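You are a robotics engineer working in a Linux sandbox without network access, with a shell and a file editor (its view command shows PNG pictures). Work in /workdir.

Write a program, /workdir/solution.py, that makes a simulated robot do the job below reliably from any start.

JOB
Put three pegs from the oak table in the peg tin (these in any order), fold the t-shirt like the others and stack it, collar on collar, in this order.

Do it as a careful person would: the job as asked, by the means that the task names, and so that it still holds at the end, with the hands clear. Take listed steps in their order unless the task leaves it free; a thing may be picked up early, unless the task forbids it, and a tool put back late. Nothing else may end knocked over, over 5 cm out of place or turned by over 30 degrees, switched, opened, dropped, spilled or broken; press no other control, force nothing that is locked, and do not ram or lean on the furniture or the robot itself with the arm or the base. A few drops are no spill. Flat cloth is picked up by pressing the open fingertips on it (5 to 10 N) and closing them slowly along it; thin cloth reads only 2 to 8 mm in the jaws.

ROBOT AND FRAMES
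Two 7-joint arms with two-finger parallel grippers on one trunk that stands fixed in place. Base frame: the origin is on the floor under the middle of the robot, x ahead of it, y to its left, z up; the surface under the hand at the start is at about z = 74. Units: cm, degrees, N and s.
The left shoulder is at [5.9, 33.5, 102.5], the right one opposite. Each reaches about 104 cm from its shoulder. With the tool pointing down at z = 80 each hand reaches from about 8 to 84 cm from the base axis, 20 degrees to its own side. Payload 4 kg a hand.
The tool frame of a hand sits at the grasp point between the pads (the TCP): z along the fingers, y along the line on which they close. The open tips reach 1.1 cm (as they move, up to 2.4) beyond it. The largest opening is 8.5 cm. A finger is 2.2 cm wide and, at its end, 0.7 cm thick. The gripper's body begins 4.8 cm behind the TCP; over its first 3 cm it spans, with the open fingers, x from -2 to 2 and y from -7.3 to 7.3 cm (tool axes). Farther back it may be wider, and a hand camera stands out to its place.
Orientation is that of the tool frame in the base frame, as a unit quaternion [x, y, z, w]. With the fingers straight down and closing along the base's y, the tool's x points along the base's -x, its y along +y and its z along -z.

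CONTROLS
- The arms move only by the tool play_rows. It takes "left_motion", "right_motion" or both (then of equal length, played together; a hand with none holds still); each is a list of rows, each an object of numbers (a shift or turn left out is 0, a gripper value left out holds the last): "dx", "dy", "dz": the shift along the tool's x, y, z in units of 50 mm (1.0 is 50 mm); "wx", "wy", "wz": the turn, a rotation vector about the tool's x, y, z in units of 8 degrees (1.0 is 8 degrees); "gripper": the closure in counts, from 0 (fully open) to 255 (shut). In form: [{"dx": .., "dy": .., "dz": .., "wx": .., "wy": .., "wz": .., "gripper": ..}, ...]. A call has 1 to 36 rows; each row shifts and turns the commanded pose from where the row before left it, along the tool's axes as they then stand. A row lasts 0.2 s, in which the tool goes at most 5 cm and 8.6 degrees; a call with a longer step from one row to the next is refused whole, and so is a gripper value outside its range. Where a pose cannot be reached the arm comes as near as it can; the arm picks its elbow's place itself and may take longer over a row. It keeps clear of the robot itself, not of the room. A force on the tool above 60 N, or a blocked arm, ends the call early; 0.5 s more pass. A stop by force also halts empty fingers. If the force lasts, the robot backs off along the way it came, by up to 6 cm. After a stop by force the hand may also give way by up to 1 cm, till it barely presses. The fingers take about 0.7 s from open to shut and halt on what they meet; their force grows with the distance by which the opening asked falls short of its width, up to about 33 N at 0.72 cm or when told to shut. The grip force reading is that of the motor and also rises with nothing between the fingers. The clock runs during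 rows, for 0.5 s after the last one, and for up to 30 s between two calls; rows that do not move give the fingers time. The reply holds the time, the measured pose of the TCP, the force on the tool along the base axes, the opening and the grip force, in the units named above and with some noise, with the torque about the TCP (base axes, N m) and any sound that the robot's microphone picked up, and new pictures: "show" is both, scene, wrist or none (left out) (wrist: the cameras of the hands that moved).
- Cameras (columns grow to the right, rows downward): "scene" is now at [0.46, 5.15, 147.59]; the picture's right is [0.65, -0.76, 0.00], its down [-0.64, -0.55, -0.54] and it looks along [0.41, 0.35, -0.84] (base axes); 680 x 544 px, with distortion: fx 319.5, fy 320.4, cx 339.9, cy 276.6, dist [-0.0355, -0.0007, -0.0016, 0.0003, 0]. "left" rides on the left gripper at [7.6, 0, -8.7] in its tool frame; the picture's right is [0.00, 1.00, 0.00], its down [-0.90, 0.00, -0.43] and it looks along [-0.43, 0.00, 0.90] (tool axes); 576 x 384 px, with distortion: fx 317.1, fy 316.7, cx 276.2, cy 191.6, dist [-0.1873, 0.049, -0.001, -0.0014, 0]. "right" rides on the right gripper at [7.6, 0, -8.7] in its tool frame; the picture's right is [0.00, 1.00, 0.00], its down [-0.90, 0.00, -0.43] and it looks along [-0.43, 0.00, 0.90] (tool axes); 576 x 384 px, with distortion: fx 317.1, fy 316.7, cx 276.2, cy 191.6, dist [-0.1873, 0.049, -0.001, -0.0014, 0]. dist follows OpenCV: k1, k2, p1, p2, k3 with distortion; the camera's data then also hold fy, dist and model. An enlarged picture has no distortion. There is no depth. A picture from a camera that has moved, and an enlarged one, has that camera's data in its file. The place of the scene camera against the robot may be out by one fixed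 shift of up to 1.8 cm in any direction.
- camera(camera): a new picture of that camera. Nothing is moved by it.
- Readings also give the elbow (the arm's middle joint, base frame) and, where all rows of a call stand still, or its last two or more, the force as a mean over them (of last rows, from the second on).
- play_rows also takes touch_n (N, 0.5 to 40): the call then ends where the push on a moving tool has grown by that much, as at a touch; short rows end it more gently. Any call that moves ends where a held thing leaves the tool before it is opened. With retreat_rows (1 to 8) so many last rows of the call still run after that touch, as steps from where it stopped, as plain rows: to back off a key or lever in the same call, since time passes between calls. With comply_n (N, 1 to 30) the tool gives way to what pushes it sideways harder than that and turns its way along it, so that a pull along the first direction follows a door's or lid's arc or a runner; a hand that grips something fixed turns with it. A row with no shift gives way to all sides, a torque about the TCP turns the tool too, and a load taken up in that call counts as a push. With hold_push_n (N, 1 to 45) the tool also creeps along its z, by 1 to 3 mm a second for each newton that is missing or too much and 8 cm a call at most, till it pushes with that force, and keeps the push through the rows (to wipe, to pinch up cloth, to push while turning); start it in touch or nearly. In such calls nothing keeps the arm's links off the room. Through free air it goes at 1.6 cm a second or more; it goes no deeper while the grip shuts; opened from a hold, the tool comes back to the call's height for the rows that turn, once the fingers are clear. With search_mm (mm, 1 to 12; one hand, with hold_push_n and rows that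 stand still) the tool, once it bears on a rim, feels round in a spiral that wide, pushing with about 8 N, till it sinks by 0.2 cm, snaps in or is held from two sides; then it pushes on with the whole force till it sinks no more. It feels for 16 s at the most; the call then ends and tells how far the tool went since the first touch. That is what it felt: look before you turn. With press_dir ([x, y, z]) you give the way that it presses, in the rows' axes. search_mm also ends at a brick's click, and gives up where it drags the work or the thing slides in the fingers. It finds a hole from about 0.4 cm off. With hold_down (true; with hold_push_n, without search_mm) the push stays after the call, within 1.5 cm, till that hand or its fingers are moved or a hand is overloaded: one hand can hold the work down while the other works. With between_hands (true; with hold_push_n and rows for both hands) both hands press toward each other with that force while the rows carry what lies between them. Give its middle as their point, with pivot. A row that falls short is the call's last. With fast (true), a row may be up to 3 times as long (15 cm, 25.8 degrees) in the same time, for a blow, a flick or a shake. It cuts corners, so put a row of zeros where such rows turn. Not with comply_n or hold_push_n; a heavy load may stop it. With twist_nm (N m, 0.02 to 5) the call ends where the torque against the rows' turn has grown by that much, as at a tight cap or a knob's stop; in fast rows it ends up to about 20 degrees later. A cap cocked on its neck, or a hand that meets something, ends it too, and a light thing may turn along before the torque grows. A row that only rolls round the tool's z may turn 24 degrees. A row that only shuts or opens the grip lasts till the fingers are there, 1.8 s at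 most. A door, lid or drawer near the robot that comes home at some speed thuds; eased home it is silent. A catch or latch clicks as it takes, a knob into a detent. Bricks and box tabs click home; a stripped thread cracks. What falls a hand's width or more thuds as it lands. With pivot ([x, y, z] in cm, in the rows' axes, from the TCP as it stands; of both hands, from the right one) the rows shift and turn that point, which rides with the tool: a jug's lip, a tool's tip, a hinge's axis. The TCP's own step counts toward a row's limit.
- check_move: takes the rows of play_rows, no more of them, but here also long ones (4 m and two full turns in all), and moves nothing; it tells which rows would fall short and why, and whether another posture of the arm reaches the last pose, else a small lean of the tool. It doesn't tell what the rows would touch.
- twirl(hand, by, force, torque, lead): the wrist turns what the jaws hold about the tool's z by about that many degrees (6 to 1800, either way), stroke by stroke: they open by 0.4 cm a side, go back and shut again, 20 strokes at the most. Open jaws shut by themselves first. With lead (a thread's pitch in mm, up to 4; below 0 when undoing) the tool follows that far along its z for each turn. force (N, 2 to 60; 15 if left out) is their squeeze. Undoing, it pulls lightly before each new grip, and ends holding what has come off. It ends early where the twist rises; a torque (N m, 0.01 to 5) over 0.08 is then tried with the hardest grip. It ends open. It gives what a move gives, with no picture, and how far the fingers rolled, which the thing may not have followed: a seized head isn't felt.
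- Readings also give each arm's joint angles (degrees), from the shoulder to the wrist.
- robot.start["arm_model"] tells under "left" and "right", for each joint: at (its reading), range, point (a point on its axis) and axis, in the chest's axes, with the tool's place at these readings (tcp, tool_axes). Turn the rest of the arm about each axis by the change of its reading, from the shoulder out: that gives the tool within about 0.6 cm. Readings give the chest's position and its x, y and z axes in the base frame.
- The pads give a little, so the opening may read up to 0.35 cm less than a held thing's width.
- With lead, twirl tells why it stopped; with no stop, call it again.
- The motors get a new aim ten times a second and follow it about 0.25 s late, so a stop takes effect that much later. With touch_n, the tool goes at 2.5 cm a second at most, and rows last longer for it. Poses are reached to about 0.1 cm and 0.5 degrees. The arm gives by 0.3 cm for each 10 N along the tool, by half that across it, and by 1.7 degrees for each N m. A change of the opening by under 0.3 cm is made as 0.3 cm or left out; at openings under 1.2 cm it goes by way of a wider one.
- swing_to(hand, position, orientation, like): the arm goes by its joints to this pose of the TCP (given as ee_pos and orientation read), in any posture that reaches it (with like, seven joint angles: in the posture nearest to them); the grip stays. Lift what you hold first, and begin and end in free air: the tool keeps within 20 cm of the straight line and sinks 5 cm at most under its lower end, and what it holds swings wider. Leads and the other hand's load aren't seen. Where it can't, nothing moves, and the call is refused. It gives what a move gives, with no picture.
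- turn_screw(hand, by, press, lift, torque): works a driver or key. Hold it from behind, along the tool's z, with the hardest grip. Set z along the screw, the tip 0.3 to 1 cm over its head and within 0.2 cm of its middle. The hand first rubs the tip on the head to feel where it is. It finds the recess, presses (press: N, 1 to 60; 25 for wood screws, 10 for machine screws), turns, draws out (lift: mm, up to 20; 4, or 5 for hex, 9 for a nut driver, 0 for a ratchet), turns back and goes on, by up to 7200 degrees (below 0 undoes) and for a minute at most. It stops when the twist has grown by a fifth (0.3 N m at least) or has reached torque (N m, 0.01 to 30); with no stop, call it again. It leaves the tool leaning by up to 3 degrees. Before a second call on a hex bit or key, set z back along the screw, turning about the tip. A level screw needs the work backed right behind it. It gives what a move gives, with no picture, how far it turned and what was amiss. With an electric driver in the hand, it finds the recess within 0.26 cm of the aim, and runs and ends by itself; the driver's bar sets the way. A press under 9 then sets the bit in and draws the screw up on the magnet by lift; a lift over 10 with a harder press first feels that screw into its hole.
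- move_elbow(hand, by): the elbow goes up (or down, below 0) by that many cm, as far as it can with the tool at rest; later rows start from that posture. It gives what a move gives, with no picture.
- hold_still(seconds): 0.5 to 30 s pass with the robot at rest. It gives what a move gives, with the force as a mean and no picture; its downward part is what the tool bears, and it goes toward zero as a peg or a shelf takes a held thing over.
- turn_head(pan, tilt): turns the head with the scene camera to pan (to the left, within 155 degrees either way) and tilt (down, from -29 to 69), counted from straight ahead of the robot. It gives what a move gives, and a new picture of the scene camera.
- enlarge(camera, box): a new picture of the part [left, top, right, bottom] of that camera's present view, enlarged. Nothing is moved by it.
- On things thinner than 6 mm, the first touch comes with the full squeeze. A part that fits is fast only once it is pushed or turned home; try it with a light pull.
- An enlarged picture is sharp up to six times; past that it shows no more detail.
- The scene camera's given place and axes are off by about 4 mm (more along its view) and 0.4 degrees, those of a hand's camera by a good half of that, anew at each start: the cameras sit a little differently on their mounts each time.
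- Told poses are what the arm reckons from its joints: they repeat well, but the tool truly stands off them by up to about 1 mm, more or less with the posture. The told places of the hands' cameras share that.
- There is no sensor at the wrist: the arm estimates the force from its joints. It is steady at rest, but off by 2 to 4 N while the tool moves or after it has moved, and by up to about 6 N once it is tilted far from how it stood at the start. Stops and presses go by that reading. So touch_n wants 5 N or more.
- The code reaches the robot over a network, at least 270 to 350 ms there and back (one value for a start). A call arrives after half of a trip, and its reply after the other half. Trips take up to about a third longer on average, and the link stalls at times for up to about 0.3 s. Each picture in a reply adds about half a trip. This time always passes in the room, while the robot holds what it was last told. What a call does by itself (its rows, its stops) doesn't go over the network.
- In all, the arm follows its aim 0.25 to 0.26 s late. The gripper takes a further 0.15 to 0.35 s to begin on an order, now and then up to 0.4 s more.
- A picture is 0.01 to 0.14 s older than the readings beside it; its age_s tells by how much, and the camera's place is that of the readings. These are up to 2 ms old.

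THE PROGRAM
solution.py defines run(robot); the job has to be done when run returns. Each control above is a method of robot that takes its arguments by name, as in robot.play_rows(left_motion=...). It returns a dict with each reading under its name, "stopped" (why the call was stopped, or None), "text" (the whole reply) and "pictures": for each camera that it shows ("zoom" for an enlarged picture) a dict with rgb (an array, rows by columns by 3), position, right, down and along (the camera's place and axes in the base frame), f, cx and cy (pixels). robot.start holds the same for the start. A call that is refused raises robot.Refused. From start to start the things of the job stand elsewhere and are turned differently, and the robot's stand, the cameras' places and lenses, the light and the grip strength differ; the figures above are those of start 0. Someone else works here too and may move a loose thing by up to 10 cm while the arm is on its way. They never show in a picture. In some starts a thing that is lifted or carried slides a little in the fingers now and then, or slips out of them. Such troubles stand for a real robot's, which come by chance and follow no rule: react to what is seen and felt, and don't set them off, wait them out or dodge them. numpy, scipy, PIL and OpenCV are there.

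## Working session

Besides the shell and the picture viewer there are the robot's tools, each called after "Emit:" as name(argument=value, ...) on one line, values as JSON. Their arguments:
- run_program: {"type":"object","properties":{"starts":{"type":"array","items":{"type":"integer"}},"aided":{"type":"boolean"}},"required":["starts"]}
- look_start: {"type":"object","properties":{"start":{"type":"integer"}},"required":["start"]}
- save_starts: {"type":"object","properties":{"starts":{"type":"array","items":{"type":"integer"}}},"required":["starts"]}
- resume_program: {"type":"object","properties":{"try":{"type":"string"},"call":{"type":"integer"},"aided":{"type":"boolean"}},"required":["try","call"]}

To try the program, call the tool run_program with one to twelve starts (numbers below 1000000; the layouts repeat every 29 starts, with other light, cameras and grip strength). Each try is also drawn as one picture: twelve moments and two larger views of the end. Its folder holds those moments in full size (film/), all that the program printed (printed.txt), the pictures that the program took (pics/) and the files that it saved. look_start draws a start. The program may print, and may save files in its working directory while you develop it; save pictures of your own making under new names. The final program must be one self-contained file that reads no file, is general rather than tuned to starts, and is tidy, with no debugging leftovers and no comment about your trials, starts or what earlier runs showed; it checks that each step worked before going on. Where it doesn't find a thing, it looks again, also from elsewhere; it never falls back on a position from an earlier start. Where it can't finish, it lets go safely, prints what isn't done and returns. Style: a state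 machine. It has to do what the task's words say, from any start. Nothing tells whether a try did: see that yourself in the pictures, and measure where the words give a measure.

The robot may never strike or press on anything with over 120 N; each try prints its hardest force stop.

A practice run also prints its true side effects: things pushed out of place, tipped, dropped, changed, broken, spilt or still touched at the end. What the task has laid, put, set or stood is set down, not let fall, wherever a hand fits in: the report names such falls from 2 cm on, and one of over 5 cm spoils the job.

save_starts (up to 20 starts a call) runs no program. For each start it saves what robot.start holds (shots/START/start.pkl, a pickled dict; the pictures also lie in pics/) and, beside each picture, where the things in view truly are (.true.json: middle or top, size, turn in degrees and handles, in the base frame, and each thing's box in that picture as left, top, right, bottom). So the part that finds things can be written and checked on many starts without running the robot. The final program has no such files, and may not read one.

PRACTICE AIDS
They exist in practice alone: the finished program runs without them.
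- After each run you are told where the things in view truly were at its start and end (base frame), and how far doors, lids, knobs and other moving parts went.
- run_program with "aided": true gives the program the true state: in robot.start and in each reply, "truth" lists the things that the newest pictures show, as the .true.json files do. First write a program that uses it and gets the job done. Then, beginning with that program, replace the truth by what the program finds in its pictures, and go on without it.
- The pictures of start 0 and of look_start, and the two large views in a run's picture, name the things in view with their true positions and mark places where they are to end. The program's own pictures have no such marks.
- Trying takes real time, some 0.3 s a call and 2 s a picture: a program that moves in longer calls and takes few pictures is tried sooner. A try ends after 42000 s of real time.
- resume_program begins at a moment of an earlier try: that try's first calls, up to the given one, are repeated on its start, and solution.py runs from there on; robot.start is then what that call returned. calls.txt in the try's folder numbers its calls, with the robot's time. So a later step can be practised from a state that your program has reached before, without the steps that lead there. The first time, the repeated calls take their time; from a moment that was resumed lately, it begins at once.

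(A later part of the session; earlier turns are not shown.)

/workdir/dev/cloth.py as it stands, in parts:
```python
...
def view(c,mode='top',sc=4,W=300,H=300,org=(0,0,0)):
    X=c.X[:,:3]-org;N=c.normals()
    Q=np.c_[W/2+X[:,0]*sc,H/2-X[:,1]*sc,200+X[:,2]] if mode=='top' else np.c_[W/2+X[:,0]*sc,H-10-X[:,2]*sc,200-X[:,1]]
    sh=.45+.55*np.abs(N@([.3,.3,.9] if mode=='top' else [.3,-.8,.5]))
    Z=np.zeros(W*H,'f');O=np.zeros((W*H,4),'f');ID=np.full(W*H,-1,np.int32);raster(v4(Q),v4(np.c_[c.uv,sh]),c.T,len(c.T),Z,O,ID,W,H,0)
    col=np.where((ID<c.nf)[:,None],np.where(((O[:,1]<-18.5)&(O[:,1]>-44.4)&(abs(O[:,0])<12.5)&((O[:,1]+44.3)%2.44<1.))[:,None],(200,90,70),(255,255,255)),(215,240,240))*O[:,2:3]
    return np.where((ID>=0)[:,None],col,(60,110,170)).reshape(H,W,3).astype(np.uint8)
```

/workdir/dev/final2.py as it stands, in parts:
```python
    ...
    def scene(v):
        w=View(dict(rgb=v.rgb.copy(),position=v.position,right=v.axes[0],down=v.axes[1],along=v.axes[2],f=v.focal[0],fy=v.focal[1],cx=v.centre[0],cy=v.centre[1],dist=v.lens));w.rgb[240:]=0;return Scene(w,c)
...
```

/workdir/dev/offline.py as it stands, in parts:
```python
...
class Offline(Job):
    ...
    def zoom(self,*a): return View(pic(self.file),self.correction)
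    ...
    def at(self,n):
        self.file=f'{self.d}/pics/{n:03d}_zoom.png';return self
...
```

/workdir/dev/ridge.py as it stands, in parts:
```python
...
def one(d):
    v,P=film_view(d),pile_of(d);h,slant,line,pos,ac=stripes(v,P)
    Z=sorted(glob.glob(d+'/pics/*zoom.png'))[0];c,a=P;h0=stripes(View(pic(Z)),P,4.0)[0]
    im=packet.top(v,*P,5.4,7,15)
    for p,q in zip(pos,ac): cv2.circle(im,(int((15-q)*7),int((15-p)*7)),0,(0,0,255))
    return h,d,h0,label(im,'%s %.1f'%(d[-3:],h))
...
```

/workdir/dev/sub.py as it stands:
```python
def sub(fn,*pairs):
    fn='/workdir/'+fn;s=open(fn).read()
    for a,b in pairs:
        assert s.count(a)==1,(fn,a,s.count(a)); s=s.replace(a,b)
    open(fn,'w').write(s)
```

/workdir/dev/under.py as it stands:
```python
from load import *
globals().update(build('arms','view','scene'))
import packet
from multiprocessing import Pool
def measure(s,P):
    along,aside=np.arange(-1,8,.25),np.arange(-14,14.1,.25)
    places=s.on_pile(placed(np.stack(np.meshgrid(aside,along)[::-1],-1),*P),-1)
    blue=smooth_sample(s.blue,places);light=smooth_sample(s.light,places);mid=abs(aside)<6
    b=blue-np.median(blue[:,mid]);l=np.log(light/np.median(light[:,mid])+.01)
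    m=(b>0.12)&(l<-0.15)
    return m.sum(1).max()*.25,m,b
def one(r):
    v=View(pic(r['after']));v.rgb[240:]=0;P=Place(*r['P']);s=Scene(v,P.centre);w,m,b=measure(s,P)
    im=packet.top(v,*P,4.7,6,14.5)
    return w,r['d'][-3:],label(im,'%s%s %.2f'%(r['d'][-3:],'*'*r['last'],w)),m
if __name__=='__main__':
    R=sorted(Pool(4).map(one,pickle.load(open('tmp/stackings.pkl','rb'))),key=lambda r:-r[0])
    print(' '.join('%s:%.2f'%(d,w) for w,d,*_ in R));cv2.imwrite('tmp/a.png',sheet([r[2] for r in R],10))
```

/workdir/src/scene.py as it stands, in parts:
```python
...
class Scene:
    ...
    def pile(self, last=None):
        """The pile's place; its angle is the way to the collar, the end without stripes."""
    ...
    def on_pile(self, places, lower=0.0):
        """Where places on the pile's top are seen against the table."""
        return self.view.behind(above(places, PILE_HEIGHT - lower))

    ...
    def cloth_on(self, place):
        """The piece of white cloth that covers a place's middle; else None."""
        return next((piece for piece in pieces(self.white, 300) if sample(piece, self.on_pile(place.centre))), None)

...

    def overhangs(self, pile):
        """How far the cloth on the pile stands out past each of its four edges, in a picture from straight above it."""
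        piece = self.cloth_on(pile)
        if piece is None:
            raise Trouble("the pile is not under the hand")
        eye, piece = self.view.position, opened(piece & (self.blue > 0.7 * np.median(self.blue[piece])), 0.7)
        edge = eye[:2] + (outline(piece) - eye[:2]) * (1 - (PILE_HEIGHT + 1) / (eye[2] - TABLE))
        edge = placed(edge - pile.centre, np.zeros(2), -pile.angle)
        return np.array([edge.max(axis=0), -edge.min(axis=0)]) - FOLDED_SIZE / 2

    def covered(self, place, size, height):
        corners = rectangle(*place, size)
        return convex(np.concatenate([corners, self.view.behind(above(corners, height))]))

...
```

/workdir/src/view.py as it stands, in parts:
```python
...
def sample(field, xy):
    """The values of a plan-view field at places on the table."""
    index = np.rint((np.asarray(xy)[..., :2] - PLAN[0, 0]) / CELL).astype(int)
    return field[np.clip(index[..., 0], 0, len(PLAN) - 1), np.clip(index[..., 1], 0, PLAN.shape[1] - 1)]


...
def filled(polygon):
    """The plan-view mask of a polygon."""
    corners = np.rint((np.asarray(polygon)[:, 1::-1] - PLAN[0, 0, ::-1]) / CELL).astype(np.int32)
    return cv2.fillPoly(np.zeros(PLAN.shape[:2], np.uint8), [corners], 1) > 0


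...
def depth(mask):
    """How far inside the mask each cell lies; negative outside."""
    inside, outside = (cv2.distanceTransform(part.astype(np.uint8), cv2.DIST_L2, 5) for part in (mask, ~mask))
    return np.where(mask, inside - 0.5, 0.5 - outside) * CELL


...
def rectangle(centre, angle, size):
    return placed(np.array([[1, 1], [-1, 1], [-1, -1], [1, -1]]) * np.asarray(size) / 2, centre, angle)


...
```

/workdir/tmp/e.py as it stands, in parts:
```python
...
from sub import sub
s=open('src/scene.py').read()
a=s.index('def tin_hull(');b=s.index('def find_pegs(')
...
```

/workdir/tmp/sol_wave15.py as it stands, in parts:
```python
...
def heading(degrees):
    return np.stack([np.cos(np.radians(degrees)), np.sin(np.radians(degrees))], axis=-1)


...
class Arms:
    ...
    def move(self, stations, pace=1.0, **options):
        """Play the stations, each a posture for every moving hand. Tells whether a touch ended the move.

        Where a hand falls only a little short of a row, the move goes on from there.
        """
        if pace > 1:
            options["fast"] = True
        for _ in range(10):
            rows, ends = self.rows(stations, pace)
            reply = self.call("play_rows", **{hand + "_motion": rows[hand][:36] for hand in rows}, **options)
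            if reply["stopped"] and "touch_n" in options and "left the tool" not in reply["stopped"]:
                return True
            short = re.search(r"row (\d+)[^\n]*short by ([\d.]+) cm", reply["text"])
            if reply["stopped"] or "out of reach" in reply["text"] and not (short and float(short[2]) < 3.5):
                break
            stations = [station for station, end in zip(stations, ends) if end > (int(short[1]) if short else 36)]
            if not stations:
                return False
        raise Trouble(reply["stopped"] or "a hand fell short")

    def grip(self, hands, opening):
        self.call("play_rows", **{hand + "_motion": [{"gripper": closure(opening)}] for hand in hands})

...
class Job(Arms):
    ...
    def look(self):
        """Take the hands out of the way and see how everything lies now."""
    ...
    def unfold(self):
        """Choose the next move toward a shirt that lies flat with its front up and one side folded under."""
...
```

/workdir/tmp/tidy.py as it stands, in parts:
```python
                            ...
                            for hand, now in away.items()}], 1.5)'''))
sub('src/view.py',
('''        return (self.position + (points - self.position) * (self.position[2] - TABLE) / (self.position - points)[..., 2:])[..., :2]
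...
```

View /workdir/tmp/a.png

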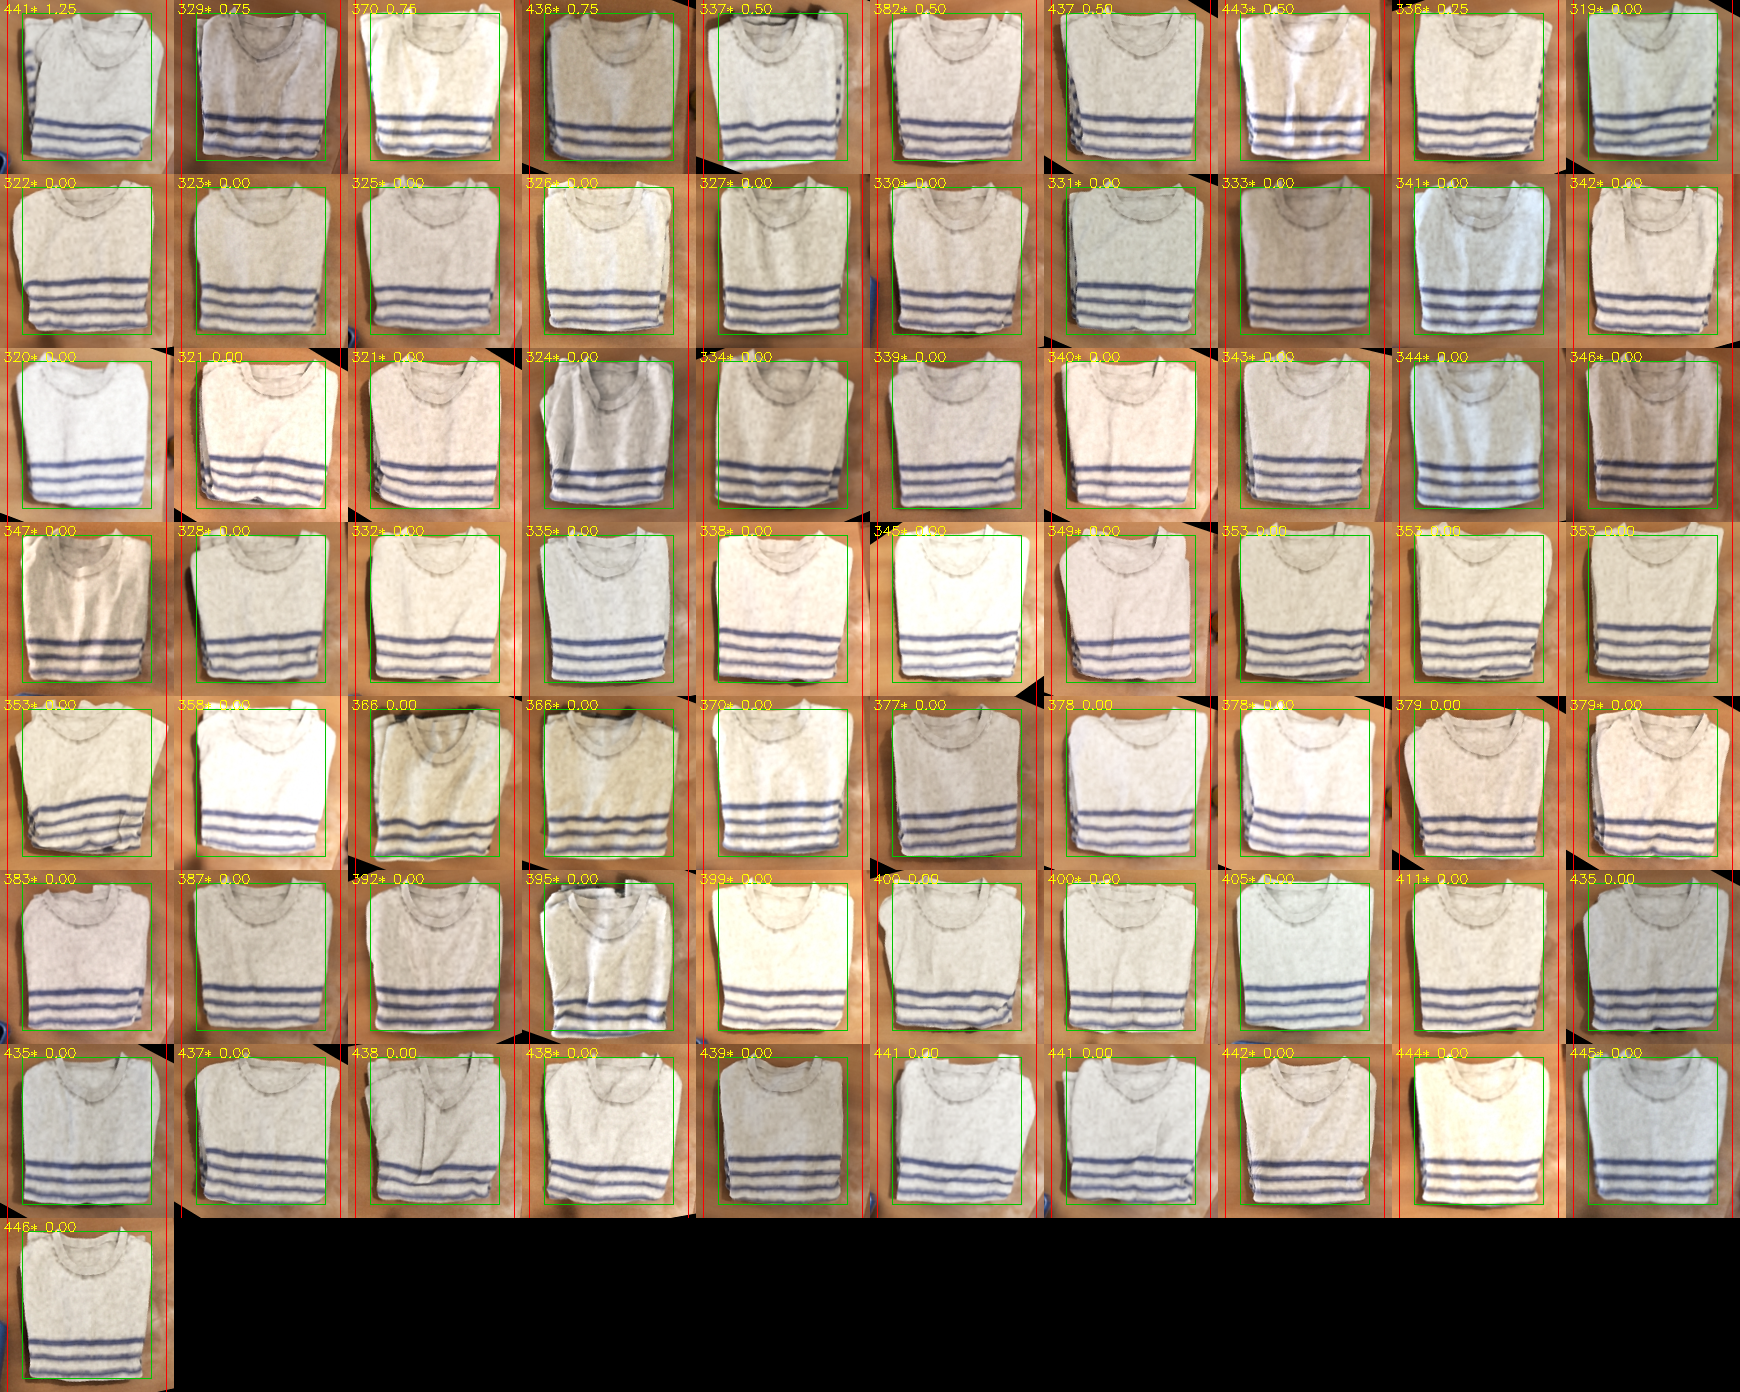

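```bash
cd /workdir && python3 - <<'EOF'
import sys;sys.path.insert(0,'dev')
from sub import sub
sub('src/scene.py' if 'def overhangs' in open('src/scene.py').read() else 'src/view.py',
('''    def covered(self, place, size, height):''','''    def lower_half_showing(self, pile):
        """How far in from the stacked shirt's sides the stripes of its lower half show beside the plain chest."""
        piece, band = self.cloth_on(pile), rectangle(pile.centre + 3.5 * heading(pile.angle), pile.angle, (7, 30))
        chest = piece & filled(self.on_pile(band))
        stripes = (self.blue > np.median(self.blue[chest]) + 0.1) & (self.light < 0.8 * np.median(self.light[chest]))
        return depth(piece)[ndimage.binary_opening(chest & stripes, np.ones((2, 2)))].max(initial=0)

    def covered(self, place, size, height):'''))
s=open('dev/under.py').read().replace('w,m,b=measure(s,P)','w,m=s.lower_half_showing(P),0');open('dev/under.py','w').write(s)
EOF
python3 dev/under.py
cat > dev/hangs.py <<'EOF'
"""hangs.py RUNS: replays the shirt's looks; how far inside the table's edge the hands are when the shirt hangs."""
from offline import *
from multiprocessing import Pool
n=lambda f:int(os.path.basename(f)[:3])
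def looks(d):
    """The head pictures after which cloth was pinched."""
    C=[l.split()[-1] for l in open(d+'/calls.txt') if l[:1].isdigit()];Z=sorted(glob.glob(d+'/pics/*zoom.png'));out=[]
    idx=[i for i,c in enumerate(C) if c=='enlarge']
    if len(idx)!=len(Z): return []
    for i,z in zip(idx,Z):
        run=0
        while i+1+run<len(C) and C[i+1+run]=='play_rows': run+=1
        if run>=6: out.append(n(z))
    return out
def one(d):
    out=[]
    try:
        j=Offline(d);state=j.unfold
        for k in looks(d)[:int(os.environ.get('N',5))]:
            before=len(j.plans);names=[]
            j.at(k)
            if j.pile is None: j.look()
            r=j.unfold()
            if len(j.plans)==before: break
            p=j.plans[-1];m,a,h=p.stops[2];e=np.array([m+w*p.grip.span/2*heading(a) for w in(1,-1)])
            kind='first' if r==j.fold_second_side else 'cone' if len(p.grip.postures)==1 else 'pair' if abs(h-41)<.01 else 'edge'
            out.append((d[-3:],k,kind,float(p.cost),float(sample(depth(j.scene.top),e).min()),p.stops[-1][0].round(),round(p.back)))
            if kind=='first': break
    except Exception as e: print(d,repr(e))
    return out
if __name__=='__main__':
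    R=sum(Pool(4).map(one,sys.argv[1:]),[]);pickle.dump(R,open(os.environ.get('OUT','tmp/hangs.pkl'),'wb'))
    for kind in('cone','pair','edge','first'):
        X=np.array([r[3:5] for r in R if r[2]==kind]);print(kind,len(X),'cost',np.percentile(X[:,0],[10,50,90]).round(1),'edge',np.percentile(X[:,1],[0,10,25,50,75]).round(),'share <8: %.2f  <2: %.2f'%((X[:,1]<8).mean(),(X[:,1]<2).mean()))
EOF
nproc; time python3 dev/hangs.py runs/02[89]_* runs/03[02]_*
```

```text
337:2.42 441:1.52 382:0.92 370:0.88 436:0.88 329:0.77 437:0.77 319:0.00 322:0.00 323:0.00 325:0.00 326:0.00 327:0.00 330:0.00 331:0.00 333:0.00 341:0.00 342:0.00 320:0.00 321:0.00 321:0.00 324:0.00 334:0.00 336:0.00 339:0.00 340:0.00 343:0.00 344:0.00 346:0.00 347:0.00 328:0.00 332:0.00 335:0.00 338:0.00 345:0.00 349:0.00 353:0.00 353:0.00 353:0.00 353:0.00 358:0.00 366:0.00 366:0.00 370:0.00 377:0.00 378:0.00 378:0.00 379:0.00 379:0.00 383:0.00 387:0.00 392:0.00 395:0.00 399:0.00 400:0.00 400:0.00 405:0.00 411:0.00 435:0.00 435:0.00 437:0.00 438:0.00 438:0.00 439:0.00 441:0.00 441:0.00 442:0.00 443:0.00 444:0.00 445:0.00 446:0.00
2
cone 46 cost [0.1 0.1 0.2] edge [-1.  1.  3.  6. 14.] share <8: 0.59  <2: 0.22
pair 74 cost [0.4 1.2 2.2] edge [-12.  -5.  -4.  -2.   9.] share <8: 0.70  <2: 0.59
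edge 70 cost [1.1 2.1 4.6] edge [-12. -10.  -9.   2.   8.] share <8: 0.74  <2: 0.51
first 26 cost [3.4 4.4 6.6] edge [-6. -3.  0.  5. 12.] share <8: 0.65  <2: 0.31
real	3m54.648s
user	7m16.075s
sys	0m7.824s
```

```bash
cd /workdir; ls; wc -l src/*.py solution.py; cat dev/mk.sh; cat dev/sub.py
```

```text
dev
old10
old11
old14
old4
old5
old6
old7
old8
old9
pics
runs
shots
solution.py
src
start0
tmp
   334 src/arms.py
   668 src/job.py
   322 src/plan.py
   280 src/scene.py
   116 src/shirt.py
   119 src/view.py
  1832 solution.py
  3671 total
#!/bin/bash
# mk.sh OUT [trace]
cd /workdir; cat src/arms.py src/view.py src/scene.py src/shirt.py src/plan.py src/job.py > $1
[ -n "$2" ] && cat dev/trace.py >> $1
exit 0
def sub(fn,*pairs):
    fn='/workdir/'+fn;s=open(fn).read()
    for a,b in pairs:
        assert s.count(a)==1,(fn,a,s.count(a)); s=s.replace(a,b)
    open(fn,'w').write(s)
```

```bash
cd /workdir; cat src/job.py
```

```text
# ---------------------------------------------------------------- the job

TWO_LAYERS, FOUR_LAYERS = 0.2, 0.52  # the least that the jaws read with so many layers of the cloth in them
PUSH, ARM_STIFFNESS = 7.0, 33.0
HIGHEST_WAVES = 1.5  # in the top of a shirt that counts as smooth
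MOST_STEPS, MOST_PEG_TRIES, MOST_PINCHES = 150, 16, 60
SLOTS = (-2.1, 2.1, 0.0)  # where the pegs lie in the tin, from its middle line
# A corner of the pattern: where it is pinched, a place out beyond it, and how far from there it is still that corner.
Corner = namedtuple("Corner", "pinch beyond leeway")
HEM = {side: Corner(np.array([1.7, 15.6 * side]), np.array([-3, 20.3 * side]), 7) for side in (1, -1)}
SLEEVE = {side: Corner(np.array([36.5, 24 * side]), np.array([39.5, 30.5 * side]), 18) for side in (1, -1)}
# The pairs of corners to hang the shirt by, each with a cost: the hem tends to roll up, the shoulders to flop over.
EDGES = ((SLEEVE[1], HEM[1], 0), (SLEEVE[-1], HEM[-1], 0), (HEM[1], HEM[-1], 2), (SLEEVE[1], SLEEVE[-1], 4))


def raised(postures, height):
    """The postures drawn back till the lowest corners of the fingertips are at a height."""
    return {hand: p._replace(tip=p.tip + p.pointing * (height + 1.1 * length(p.pointing[:2])) / p.pointing[2])
            for hand, p in postures.items()}


def shortfall(opening):
    """How much less far the fingers reach at an opening than when they are nearly shut."""
    return np.interp(opening, [4, 5, 6, 7, 8.5], [0, 0.15, 0.35, 0.62, 1.15])


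class Job(Arms):
    """A state machine: each state is a method that does one step, or checks the last, and returns the next state."""

    def __init__(self, robot):
        super().__init__(robot)
        self.head = self.scene = self.table = self.tin = self.tin_home = self.pile = self.room = None
        self.correction = np.zeros(3)
        self.pegs_in = self.peg_tries = self.peg_searches = self.tin_picks = 0
        self.not_pegs, self.found_pegs = [], []
        self.holding, self.last_lay, self.second_side, self.target = (), None, None, None
        self.pinches = self.misses = self.pairs = self.hangs = self.tin_misses = self.slides = 0
        self.stacked = False

    def run(self):
        self.work_from(self.survey)
        self.work_from(self.return_tin)
        with suppress(Trouble):
            self.park()
        if self.pegs_in < 3:
            print(f"Not done: only {self.pegs_in} of the three pegs are in the tin.")
        if not self.stacked:
            print("Not done: the t-shirt is not folded neatly on the pile.")
        if self.tin_home:
            print("Not done: the tin is not back in its place.")

    def work_from(self, state):
        troubles = 0
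        for _ in range(MOST_STEPS):
            try:
                state, troubles = state(), 0
            except (Trouble, ValueError, IndexError) as trouble:  # the last two come of a picture that makes no sense
                print(f"{state.__name__}: {trouble}")
                state, troubles = self.recover(state, trouble), troubles + 1
            if state is None or troubles > 6:
                return

    # ---- looking

    def zoom(self, points, margin):
        pixels = View(self.head, self.correction).pixels(points)
        size = self.head["rgb"].shape[1::-1]
        box = np.clip([pixels.min(axis=0) - margin, pixels.max(axis=0) + margin], 0, size)
        reply = self.call("enlarge", camera="scene", box=box.round().astype(int).ravel().tolist())
        return View(reply["pictures"]["zoom"], self.correction)

    def turn_head(self, place):
        tilt = np.degrees(np.arctan2(73, length(place) - 10))
        self.head = self.call("turn_head", pan=float(bearing(place)), tilt=float(tilt))["pictures"]["scene"]

    def look(self):
        """Take the hands out of the way and see how everything lies now."""
        self.park()
        self.scene = Scene(self.zoom(above(rectangle(self.table, 0.0, TABLE_SIZE), 0), 12), self.table)
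        self.note_tin(self.scene.tin())
        self.pile = self.scene.pile(self.pile) or self.pile
        if self.tin is None or self.pile is None:
            raise OutOfSight("the tin or the pile is not in sight")
        self.room = make_room(self.scene.top, self.pile, self.tin)

    def note_tin(self, tin):
        """Keep the tin's new place, with its ends named as before."""
        if tin and self.tin:
            tin = tin._replace(angle=self.tin.angle + wrap(tin.angle - self.tin.angle, 180))
        self.tin = tin or self.tin

    def see_tin(self, view):
        """Note the tin's place in a hand's picture. Tells whether it was found; from the third miss on, that may do."""
        tin = tin_below(view, self.tin)
        self.note_tin(tin)
        self.tin_misses += tin is None
        if tin is None and self.tin_misses < 3:
            raise Trouble("the tin is not under the hand")
        return tin is not None

    def shirt(self, height):
        self.look()
        pile = depth(self.scene.covered(self.pile, PILE_SIZE + 2, PILE_HEIGHT)) > -1
        piece = self.scene.cloth_on(self.pile)
        loose = pieces(self.scene.white & ~(pile if piece is None else pile & piece), 100)
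        if not loose:
            raise OutOfSight("no loose shirt is in sight")
        return Shirt(self.scene, loose[0], height, self.room.hands < 1.5)

    def wrist_view(self, hand):
        return View(self.call("camera", camera=hand)["pictures"][hand])

    def look_down(self, place, height, short):
        """Take a hand's camera over a place, with the fingertips `short` of it. Tells which hand that is."""
        postures = {}
        for hand in HANDS:
            way = outward(hand, place)
            tip = above(place - short * heading(way), height)
            postures[hand] = hold_posture(hand, tip, way, wish=aim(way, 24))
        hand = min(HANDS, key=lambda name: postures[name].cost + length(place - SHOULDER[name][:2]) / 50)
        self.park()
        self.move(self.arcs({hand: postures[hand]}, 8.5) + [{hand: postures[hand]}], 1.5)
        return hand

    def survey(self):
        """Find the table, and turn the head to it."""
        for hand in HANDS:
            self.reset(hand)
        for pan in (0.0, 25.0, -25.0):
            self.turn_head(60 * heading(pan))
            self.turn_head(find_table(View(self.head)))
            self.table = find_table(View(self.head))
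            scene = Scene(View(self.head), self.table)
            if scene.tin() and scene.pile():
                break
        self.look()
        return self.calibrate

    def calibrate(self):
        """Find where the head's camera truly is from where it sees the fingertips."""
        eye, places = self.scene.view.position, PLAN[::8, ::8][depth(self.scene.bare())[::8, ::8] > 6.5]
        tips = eye + (above(places, 0) - eye) * (1 - 15 / (eye[2] - TABLE))
        unclear = [peg.centre for peg in self.visible_pegs()]
        unclear += [self.scene.view.behind(self.tip(hand)) for hand in HANDS]
        goals = {}
        for hand in HANDS:
            ways = bearing(places) - 80 * SIDE[hand]
            costs = effort(hand, tips, aim(ways, 30), ways) + length(places - self.table - [0, 30 * SIDE[hand]]) / 20
            costs += sum(over(length(places - place), 15, 11) for place in unclear)
            best = np.argmin(costs + sum(over(length(tips - goal.tip), 35, 22) for goal in goals.values()))
            goals[hand] = Posture(tips[best], aim(ways[best], 30), ways[best])
        self.move(self.arcs(goals, 0.0) + [goals], 1.5)
        rays = [fingertip_ray(self.zoom(self.tip(hand)[None], 56), self.tip(hand), self.axes(hand)) for hand in HANDS]
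        off_rays = [np.eye(3) - np.outer(ray, ray) for ray in rays]
        sideways = np.concatenate(off_rays + [0.05 * np.eye(3)])
        misses = np.concatenate([off @ (self.tip(hand) - eye) for off, hand in zip(off_rays, HANDS)] + [np.zeros(3)])
        shift = np.linalg.lstsq(sideways, misses, rcond=None)[0]
        if length(shift) > 3.4 or length(sideways @ shift - misses) > 0.55:
            raise Trouble("the fingertips were not seen where they could be")
        self.correction = self.correction + shift
        self.table = find_table(View(self.head, self.correction))
        return self.move_peg

    # ---- pegs

    def worth_trying(self, pegs):
        """The pegs, without the table's shining edge and what a close look has twice shown to be something else."""
        pegs = [peg for peg in pegs if sample(depth(self.scene.top), peg.centre) > 2.4
                and sum(length(peg.centre - place) < 3 for place in self.not_pegs) < 2]
        return pegs if self.peg_tries < MOST_PEG_TRIES else []

    def visible_pegs(self):
        return self.worth_trying(find_pegs(self.scene.view, self.scene.bare(), 0.11))

    def slot(self, index=None):
        """The place in the tin of a peg; of the next one if none is named."""
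        offset = SLOTS[self.pegs_in if index is None else index]
        return Place(self.tin.centre + offset * heading(self.tin.angle + 90), self.tin.angle)

    def peg_stop(self, peg):
        """A free place on the table that is easy to reach both from a peg's place and from the tin."""
        places = PLAN[::20, ::20][depth(self.scene.bare())[::20, ::20] > 7]
        index, angles = grid(np.arange(len(places)), np.arange(0.0, 180, 30))
        stops = Place(places[index], angles)
        costs = carry_cost(peg_carries(peg, stops, 50)) + carry_cost(peg_carries(stops, self.slot(), 28))
        costs += length(stops.centre - peg.centre) / 100
        costs += sum(5 * (length(stops.centre - other.centre) < 12) for other in self.visible_pegs())
        return Place(stops.centre[costs.argmin()], angles[costs.argmin()])

    def pegs_below(self, view, place, clear=0.13):
        """The pegs that a hand's picture shows on the table near a place."""
        below = Scene(view, self.table)
        bare = (self.scene.bare() | below.bare(0.1)) & ~below.covered(self.tin, TIN_SIZE - 1, TIN_HEIGHT)
        return self.worth_trying(find_pegs(view, bare & (length(PLAN - place) < 17), clear))

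    def move_peg(self):
        """Take a peg to the tin or, where no one hand reaches both, to a stop at which the other hand takes it over."""
        self.look()
        pegs, self.found_pegs = self.found_pegs + self.visible_pegs(), []
        if self.pegs_in == 3 or not pegs:
            return self.check_tin
        self.peg_tries += 1
        if sample(from_tin(self.tin), pegs[0].centre) < 5.5 and self.slides < 3:
            self.free_peg(*pegs)
            return self.move_peg
        home = carry_cost(peg_carries(pegs[0], self.slot(), 28)) < OUT_OF_REACH
        goal, steepest = (self.slot(), 28) if home else (self.peg_stop(pegs[0]), 50)
        hand, pick, put = best_carry(peg_carries(pegs[0], goal, steepest))
        self.move(self.arcs({hand: pick._replace(tip=pick.tip + 15 * UP)}, 5.0), 1.5)
        seen = self.pegs_below(self.wrist_view(hand), pegs[0].centre, 0.09)
        near = [peg for peg in seen if length(peg.centre - pegs[0].centre) < 3]
        if not near:
            self.not_pegs.append(pegs[0].centre)
            raise Trouble("the hand's camera shows no peg there")
        _, pick, put = best_carry({hand: peg_carries(near[0], goal, steepest)[hand]})
        there = self.way(hand, pick, put)
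        self.take_peg(hand, pick)
        try:
            self.move(there)
            self.put_peg(hand, self.over_tin(hand, put) if home else put)
        except Trouble:
            if self.opening(hand) > 0.4:
                self.move(self.way(hand, self.posture(hand), pick))
                self.put_peg(hand, pick)
            raise
        self.pegs_in += int(home)
        return self.move_peg

    def way(self, hand, start, end, higher=0.0):
        cloth = self.scene.cloth()
        heap = cloth & ~self.scene.covered(self.pile, PILE_SIZE + 4, PILE_HEIGHT)
        near_things = depth(cloth | self.scene.tin_mask) > -8
        heights = np.maximum(np.interp(depth(heap), [-7, -3, 3], [5.5, 9, 16]), 8.5 * near_things) + higher
        return peg_way(hand, start, end, np.minimum(depth(self.scene.top) + 1, -depth(cloth)), heights)

    def take_peg(self, hand, pick, leeway=0.6):
        """Go down round a peg and grip it. The fingers may meet something `leeway` short of their place."""
        down = pick._replace(tip=pick.tip + 1.1 * length(pick.pointing[:2]) * UP)
        self.move([{hand: down._replace(tip=down.tip + rise * UP)} for rise in (7, 1.9 + leeway)])
        if self.move([{hand: down}], 0.2, touch_n=12) and self.tip(hand)[2] > down.tip[2] + leeway:
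            raise Trouble("a finger came down on something")
        self.grip([hand], 0)
        if not 0.4 < self.opening(hand) < 2.3:
            self.let_go([hand])
            raise Trouble("the jaws missed the peg")

    def over_tin(self, hand, put):
        """The posture over the peg's place in the tin, as the hand's camera shows it."""
        for _ in range(3):
            before = self.slot()
            self.see_tin(self.wrist_view(hand))
            turn = self.tin.angle - before.angle
            pointing = Rotation.from_euler("z", turn, degrees=True).apply(put.pointing)
            put = Posture(above(self.slot().centre, 0), pointing, put.yaw + turn)
            if length(self.slot().centre - before.centre) < 2.5:
                return put
            self.move([{hand: put._replace(tip=above(put.tip, 9))}])
        raise Trouble("the tin does not stay under the hand")

    def put_peg(self, hand, put, highest=4.2):
        """Lower the peg till it touches, and let it go unless the fingertips are then above `highest`."""
        self.move([{hand: put._replace(tip=above(put.tip, height))} for height in (7.5, 6)])
        self.move([{hand: put._replace(tip=above(put.tip, -0.2))}], 0.15, touch_n=7)
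        if self.opening(hand) < 0.4 or self.tip(hand)[2] > TABLE + highest:
            raise Trouble("the peg did not come down in its place")
        self.grip([hand], 2.6)
        self.move([{hand: put._replace(tip=above(put.tip, 8))}])

    def check_tin(self):
        """Count the pegs in the tin. One that has slipped into it, or onto its rim, goes back on the table first."""
        self.look()
        view = self.wrist_view(self.look_down(self.tin.centre, 24, 2.5))
        astride = self.see_tin(view) and peg_on_rim(view, self.tin)
        inside, outside = pegs_in_tin(view, self.tin), self.visible_pegs()
        count = min(len(inside), max(3 - len(outside), self.pegs_in))
        self.pegs_in = min(self.pegs_in, count)
        if self.pegs_in < 3 and astride and self.tin_picks < 5:
            self.take_from_tin(astride, TIN_HEIGHT)
            return self.check_tin
        if self.pegs_in < count and self.tin_picks < 3:
            self.take_from_tin(self.stray(inside), TIN_FLOOR)
            return self.check_tin
        self.pegs_in = count
        if count == 3:
            return self.make_way
        self.found_pegs = (outside or self.pegs_below(view, self.tin.centre))[:1]
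< truncated lines 289-396 >
...es, opening):
        """Press the open fingertips on the cloth."""
        free = {hand: self.now[hand + "_contact_force"][2] for hand in postures}
        self.move([raised(postures, -shortfall(opening))], 0.15)
        for _ in range(3):
            lacks = {hand: PUSH - (self.now[hand + "_contact_force"][2] - free[hand]) for hand in postures}
            if all(-8 < lack < 3.5 for lack in lacks.values()):
                break
            rows = {hand + "_motion": [{"dz": lack / ARM_STIFFNESS / 5}] for hand, lack in lacks.items()}
            self.call("play_rows", **rows)

    def shut(self, hands, opening, patient):
        """Close the fingertips slowly along the cloth, and rise as they grow longer.

        Rows that do not stir the hand wait for the fingers.
        """
        step, stir, waits = (1.0, 0.0, 0) if patient else (0.67, 0.02, 3)
        widths = np.maximum(opening - step * np.arange(1, opening / step + 1 + waits), 0)
        before, after = (shortfall(np.minimum(widths + lag * step, opening)) for lag in (2.5, 1.5))
        rows = [{"gripper": closure(width), "dz": -rise / 5, "dx": stir * (-1) ** index}
                for index, (width, rise) in enumerate(zip(widths, before - after))]
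        self.call("play_rows", **{hand + "_motion": rows for hand in hands})

    def let_go(self, hands, stations=()):
        """Follow the stations, open the fingers at the last and back them out."""
        last = stations[-1] if stations else {hand: self.posture(hand) for hand in hands}
        out = [{hand: p._replace(tip=p.tip - back * p.pointing + rise * UP, opening=RELEASE_OPENING)
                for hand, p in last.items()}
               for back, rise in ((0, 0.1), (0, 0.2), (0, 0.3), (0, 0.4), (3.5, 0.4), (4, 4.5))]
        self.move([*stations, *out])
        self.holding = ()

    def hang_and_lay(self, plan, taut=0.0):
        """Lift the pinched cloth till it hangs, part the hands till it is taut or `taut` long, and lay it down."""
        grip, up, down = plan.grip, plan.stops[:-3], plan.stops[-3:]
        self.move([station(grip, *stop) for stop in up], 1.5)
        if taut > grip.span + 1:
            felt = self.move([station(grip._replace(span=taut), *up[-1])], 0.3, touch_n=5)
            grip = grip._replace(span=length(self.tip("left") - self.tip("right")) - 1.0 * felt)
        self.lay(plan._replace(grip=grip, stops=down))

    def lay(self, plan):
        """Take the pinched cloth along a planned way, and let go at its end."""
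        grip, stops = plan.grip, plan.stops
        stations = [station(grip, *stop) for stop in stops[:-2]]
        stations += [station(grip, *stop, trailing(plan.back)) for stop in stops[-2:]]
        for hand, posture in stations[-1].items():
            lowest = abs(tool_axes(posture).as_matrix()[2, :2]) @ [1.1, RELEASE_OPENING / 2 + 0.7]
            stations[-1][hand] = posture._replace(tip=posture.tip + max(lowest - 0.6, 0) * UP)
        try:
            self.let_go(self.holding, stations)
        except Trouble:
            if max(length(self.tip(hand) - posture.tip) for hand, posture in stations[-1].items()) > 8:
                raise
            self.let_go(self.holding, stations[-1:])
        self.last_lay = plan

    def hold_at(self, shirt, end, margin=1.9):
        """Where to pinch the cloth by a place on its edge: farther in after each miss."""
        return shirt.inside(end, margin + 0.7 * self.misses)

    # ---- spreading the shirt

    def unfold(self):
        """Choose the next move toward a shirt that lies flat with its front up and one side folded under."""
        if self.pinches >= MOST_PINCHES:
            return None
        shirt = self.shirt(0.4)
        if self.pegs_in < 3 and self.visible_pegs():
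            return self.move_peg
        if shirt.place and self.hangs < 6:
            if shirt.face_up and self.fold_first_side(shirt):
                return self.fold_second_side
            if self.lay_by_edge(shirt):
                return self.unfold
        self.hangs = 0
        if self.last_lay is None or self.pairs >= 4 or self.misses > 1 or not self.lay_by_pair(shirt):
            self.lay_by_end(shirt)
        return self.unfold

    def lay_by_end(self, shirt):
        """Hang the shirt from one end: what hangs lowest is then a corner."""
        reachable = (grips(self.hold_at(shirt, end), shirt.centre, 45, ONE_HAND) for end in shirt.ends())
        plan = cheapest_plan(plan_cone(grip, self.room) for grip in next(filter(None, reachable), []))
        if plan is None:
            raise Trouble("the shirt is out of reach")
        self.pinch(plan.grip, 1.6)
        self.hang_and_lay(plan)
        self.pairs = 0

    def lay_by_pair(self, shirt):
        """Hang the shirt between an end that was held and the one that hung lowest. Tells whether it could."""
        back, aside = heading(self.last_lay.back), heading(self.last_lay.stops[-1][1])
        one_hand = len(self.last_lay.grip.postures) == 1
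        for way in (0,) if one_hand else (1, -1) if self.pairs == 1 else (-1, 1):
            held = shirt.extreme(way * aside - 0.6 * back)
            lowest = shirt.ring[length(shirt.ring - held).argmax()] if one_hand else shirt.extreme(back)
            if length(held - lowest) <= 24:
                continue
            options = grips(self.hold_at(shirt, held), self.hold_at(shirt, lowest), 45)
            plan = cheapest_plan(plan_pair(grip._replace(span=grip.span + 4), self.room) for grip in options)
            if plan:
                self.pinch(plan.grip, 1.8)
                self.hang_and_lay(plan._replace(grip=plan.grip._replace(span=plan.grip.span - 5)), plan.grip.span + 6)
                self.pairs += 1
                return True
        return False

    def lay_by_edge(self, shirt):
        """Hang the shirt by two neighbouring corners and lay it out front up. Tells whether it could."""
        options = []
        for *corners, cost in EDGES:
            ends = np.array([corner.pinch for corner in corners])
            beyond = shirt.at([corner.beyond for corner in corners])
            first, second = places = np.array([self.hold_at(shirt, end, 1.6) for end in beyond])
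            cost += 2 * over(length(places - shirt.at(ends)) / [corner.leeway for corner in corners], 0.4, 1).sum()
            if self.last_lay and length(places.mean(axis=0) - self.last_lay.stops[-1][0]) < 8:
                cost += 2
            trail = np.sign(dot(across(first - second), shirt.centre - first)) * (1 if shirt.face_up else -1)
            options += [(cost, grip, ends, trail) for grip in grips(first, second, 45) if cost < 12 and grip.span > 24]
        best, taut = None, 0
        for cost, grip, ends, trail in sorted(options, key=lambda option: option[0] + total(option[1].postures)):
            if best is None or cost + total(grip.postures) + 1.5 < best.cost:
                plan = plan_edge(grip, self.room, self.pile, ends, trail)
                if best is None or plan.cost + cost < best.cost:
                    best, taut = plan._replace(cost=plan.cost + cost), length(ends[0] - ends[1]) + 1.5
        if best:
            self.pinch(best.grip, 1.4)
            self.hang_and_lay(best, taut)
            self.hangs += 1
        return best is not None

    # ---- folding

    def fold_grips(self, shoulder, hem):
        """The grips on a fold line, a little in from its ends."""
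        inward = unit(shoulder - hem) * (1 + 0.3 * self.misses)
        return grips(shoulder - 2.3 * inward, hem + 1.9 * inward, 25)

    def fold_first_side(self, shirt):
        """Fold one side under, and lay the shirt where the rest can be done. Tells whether it could."""
        lines = {side: shirt.fold_line(side) for side in (1, -1)}
        plans = [(plan_first_side(grip, self.room, self.pile, side), side)
                 for side, line in lines.items() if line for grip in self.fold_grips(*line)]
        plan, side = min(plans, key=lambda option: option[0].cost, default=(None, 0))
        if plan is None or plan.cost > min(7 + 2.5 * self.hangs, 14.5):
            return False
        self.pinch(plan.grip, 1.2)
        self.hang_and_lay(plan, length(np.subtract(*fold_pinches(side))) + 2.5)
        self.hangs, self.second_side = self.hangs + 1, -side
        return True

    def folded_edges(self, shirt):
        """Where the cloth's two long edges lie, station by station from the hem to the shoulder."""
        middle, angle, _ = self.last_lay.stops[-1]
        line = placed(np.linspace([-18, 0], [17, 0], 15), middle + 9 * heading(self.last_lay.back), angle)
        if sample(shirt.field, line).min() < 1:
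            raise Trouble("the shirt does not lie where it was laid")
        return np.array([shirt.crossing(point, heading(self.last_lay.back)) for point in line]).transpose(1, 0, 2)

    def fold_second_side(self):
        shirt, inward = self.shirt(1.0), heading(self.last_lay.back)
        crease, far_side = self.folded_edges(shirt)
        hem, shoulder, crooked = straight(crease)
        flat = shirt.place and shirt.face_up and shirt.fold_line(self.second_side)
        if crooked > 1.8 or np.ptp(length(far_side - crease)[:7]) > 3.3 or not flat:
            raise Trouble("the first side fold is not straight, or the rest is not flat")
        along = unit(shoulder - hem)
        inward = across(along) * np.sign(dot(across(along), inward))
        neck = placed(NECK, *shirt.collar(self.second_side))[0]
        uneven = dot(neck - shoulder, inward) + CREEP - FOLD_WIDTH / 2
        if abs(uneven) > 1.9:
            raise Trouble(f"the collar would lie {abs(uneven):.1f} cm from the middle")
        width = FOLD_WIDTH - CREEP - SECOND_CREASE + 0.5 * uneven
        hem, shoulder = shirt.crossing((shoulder + hem) / 2 + width * inward, along)
        options = self.fold_grips(shoulder, hem)
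        plan = cheapest_plan(tuck(grip._replace(span=grip.span + 1), bearing(-inward)) for grip in options)
        if plan is None:
            raise Trouble("the second side is out of reach")
        self.pinch(plan.grip, 1.2)
        self.lay(plan)
        return self.fold_onto_pile

    def fold_onto_pile(self):
        shirt = self.shirt(1.2)
        edges = self.folded_edges(shirt)
        hem, shoulder, crooked = straight(edges.mean(axis=0))
        widths, along = length(edges[0] - edges[1]), unit(shoulder - hem)
        if crooked > 1.5 or abs(np.median(widths) - FOLD_WIDTH) > 1.5 or widths.max() > FOLD_WIDTH + 2.7:
            raise Trouble(f"the strip is {widths.min():.1f} to {widths.max():.1f} cm wide")
        hem = shirt.crossing((hem + shoulder) / 2, along)[0]
        collar = shirt.fit_top(np.arange(-7.7, 7.8, 0.7), Place(hem, bearing(along)))
        if collar is None or abs(dot(placed(NECK, *collar)[0] - hem, across(along))) > 1.9:
            raise Trouble("the collar is not in the middle of the strip")
        sides = shirt.crossing(hem + (dot(shirt.extreme(along) - hem, along) / 2 + 0.5) * along, across(along))
        self.target = self.pile_from_above().pile_below(self.pile) or self.pile
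        self.park()
        options = stack_grips(sides.mean(axis=0), bearing(along), self.target)
        plan = cheapest_plan(stack(grip, self.target) for grip in options)
        if total(plan.grip.postures) > 2 * OUT_OF_REACH:
            raise Trouble("the strip is out of reach")
        self.pinch(plan.grip, 2.2, WIDE_OPENING, FOUR_LAYERS, 4)
        self.lay(plan)
        return self.check_stack

    def pile_from_above(self):
        """What a hand's camera shows over the pile, without the rows of the picture that hold the fingers."""
        hand = self.look_down(self.pile.centre, 35, 12.25)
        view = self.wrist_view(hand)
        view.rgb[int(view.pixels(self.tip(hand))[1]) - 10:] = 0
        return Scene(view, self.table)

    def check_stack(self):
        """See that the shirt is smooth and keeps to the pile's edges and to its size. If not, it is folded anew.

        The fewer pinches are left for that, the more of the 2.5 cm that a neat pile allows is used.
        """
        overhangs = self.pile_from_above().overhangs(self.target)
        self.park()
        waves = waviness(self.zoom(above(rectangle(*self.target, FOLDED_SIZE), STACK_HEIGHT), 25), self.target)
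        allowed = np.interp(self.pinches, [10, MOST_PINCHES / 2], [1.8, 2.4])
        self.stacked = overhangs.max() < allowed and overhangs.sum(axis=0).max() < 2.5 and waves < HIGHEST_WAVES
        if self.stacked:
            return None
        print(f"The shirt stands out past the pile by {overhangs.max():.1f} cm, and has waves of {waves:.1f} cm.")
        return self.take_off_pile if self.pinches < MOST_PINCHES - 20 else None

    def take_off_pile(self):
        """Take the shirt from the top of the pile, and lay it out on the table again."""
        options = grips(self.pile.centre, self.pile.centre + heading(self.pile.angle), 45, ONE_HAND)
        plan = cheapest_plan(plan_cone(grip, self.room) for grip in options)
        if plan is None:
            raise Trouble("the pile is out of reach")
        on_top = {hand: p._replace(tip=above(p.tip, PILE_HEIGHT + 0.6)) for hand, p in plan.grip.postures.items()}
        self.pinch(plan.grip._replace(postures=on_top), 2.5)
        self.hang_and_lay(plan._replace(stops=[(*plan.stops[0][:2], 30), *plan.stops[1:]]))
        self.target, self.pairs, self.hangs = None, 0, 0
        return self.unfold

    # ---- troubles

    def recover(self, state, trouble):
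        """Put down what the hands still hold, and choose the state to go on from."""
        if isinstance(trouble, OutOfSight):
            return self.take_off_pile if self.target else self.survey
        if state == self.move_peg:
            return self.check_tin
        if not self.holding:
            folding = state in (self.fold_second_side, self.fold_onto_pile)
            return self.unfold if folding and not 0 < self.misses < 3 else state
        self.pairs = self.hangs = 0
        with suppress(Trouble):
            self.lay_by_one_hand()
        if self.holding:
            self.grip(self.holding, RELEASE_OPENING)
            self.holding = ()
        return self.unfold

    def lay_by_one_hand(self):
        """Lay the hanging shirt out with the hand that holds it best, once the other one is out of the way."""
        hand = max(self.holding, key=lambda name: (self.opening(name) > 0.08, name == "left"))
        if self.opening(hand) < 0.08 or self.tip(hand)[2] < TABLE + 8:
            return
        for other in set(self.holding) - {hand}:
            self.grip([other], RELEASE_OPENING)
            self.move(self.arcs({other: self.parking(other)}), 1.5)
        now, self.holding = self.posture(hand), (hand,)
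        plan = plan_cone(Grip({hand: now}, now.tip[:2], now.yaw, 0.0), self.room)
        self.hang_and_lay(plan._replace(stops=plan.stops[1:]))


def run(robot):
    Job(robot).run()
```

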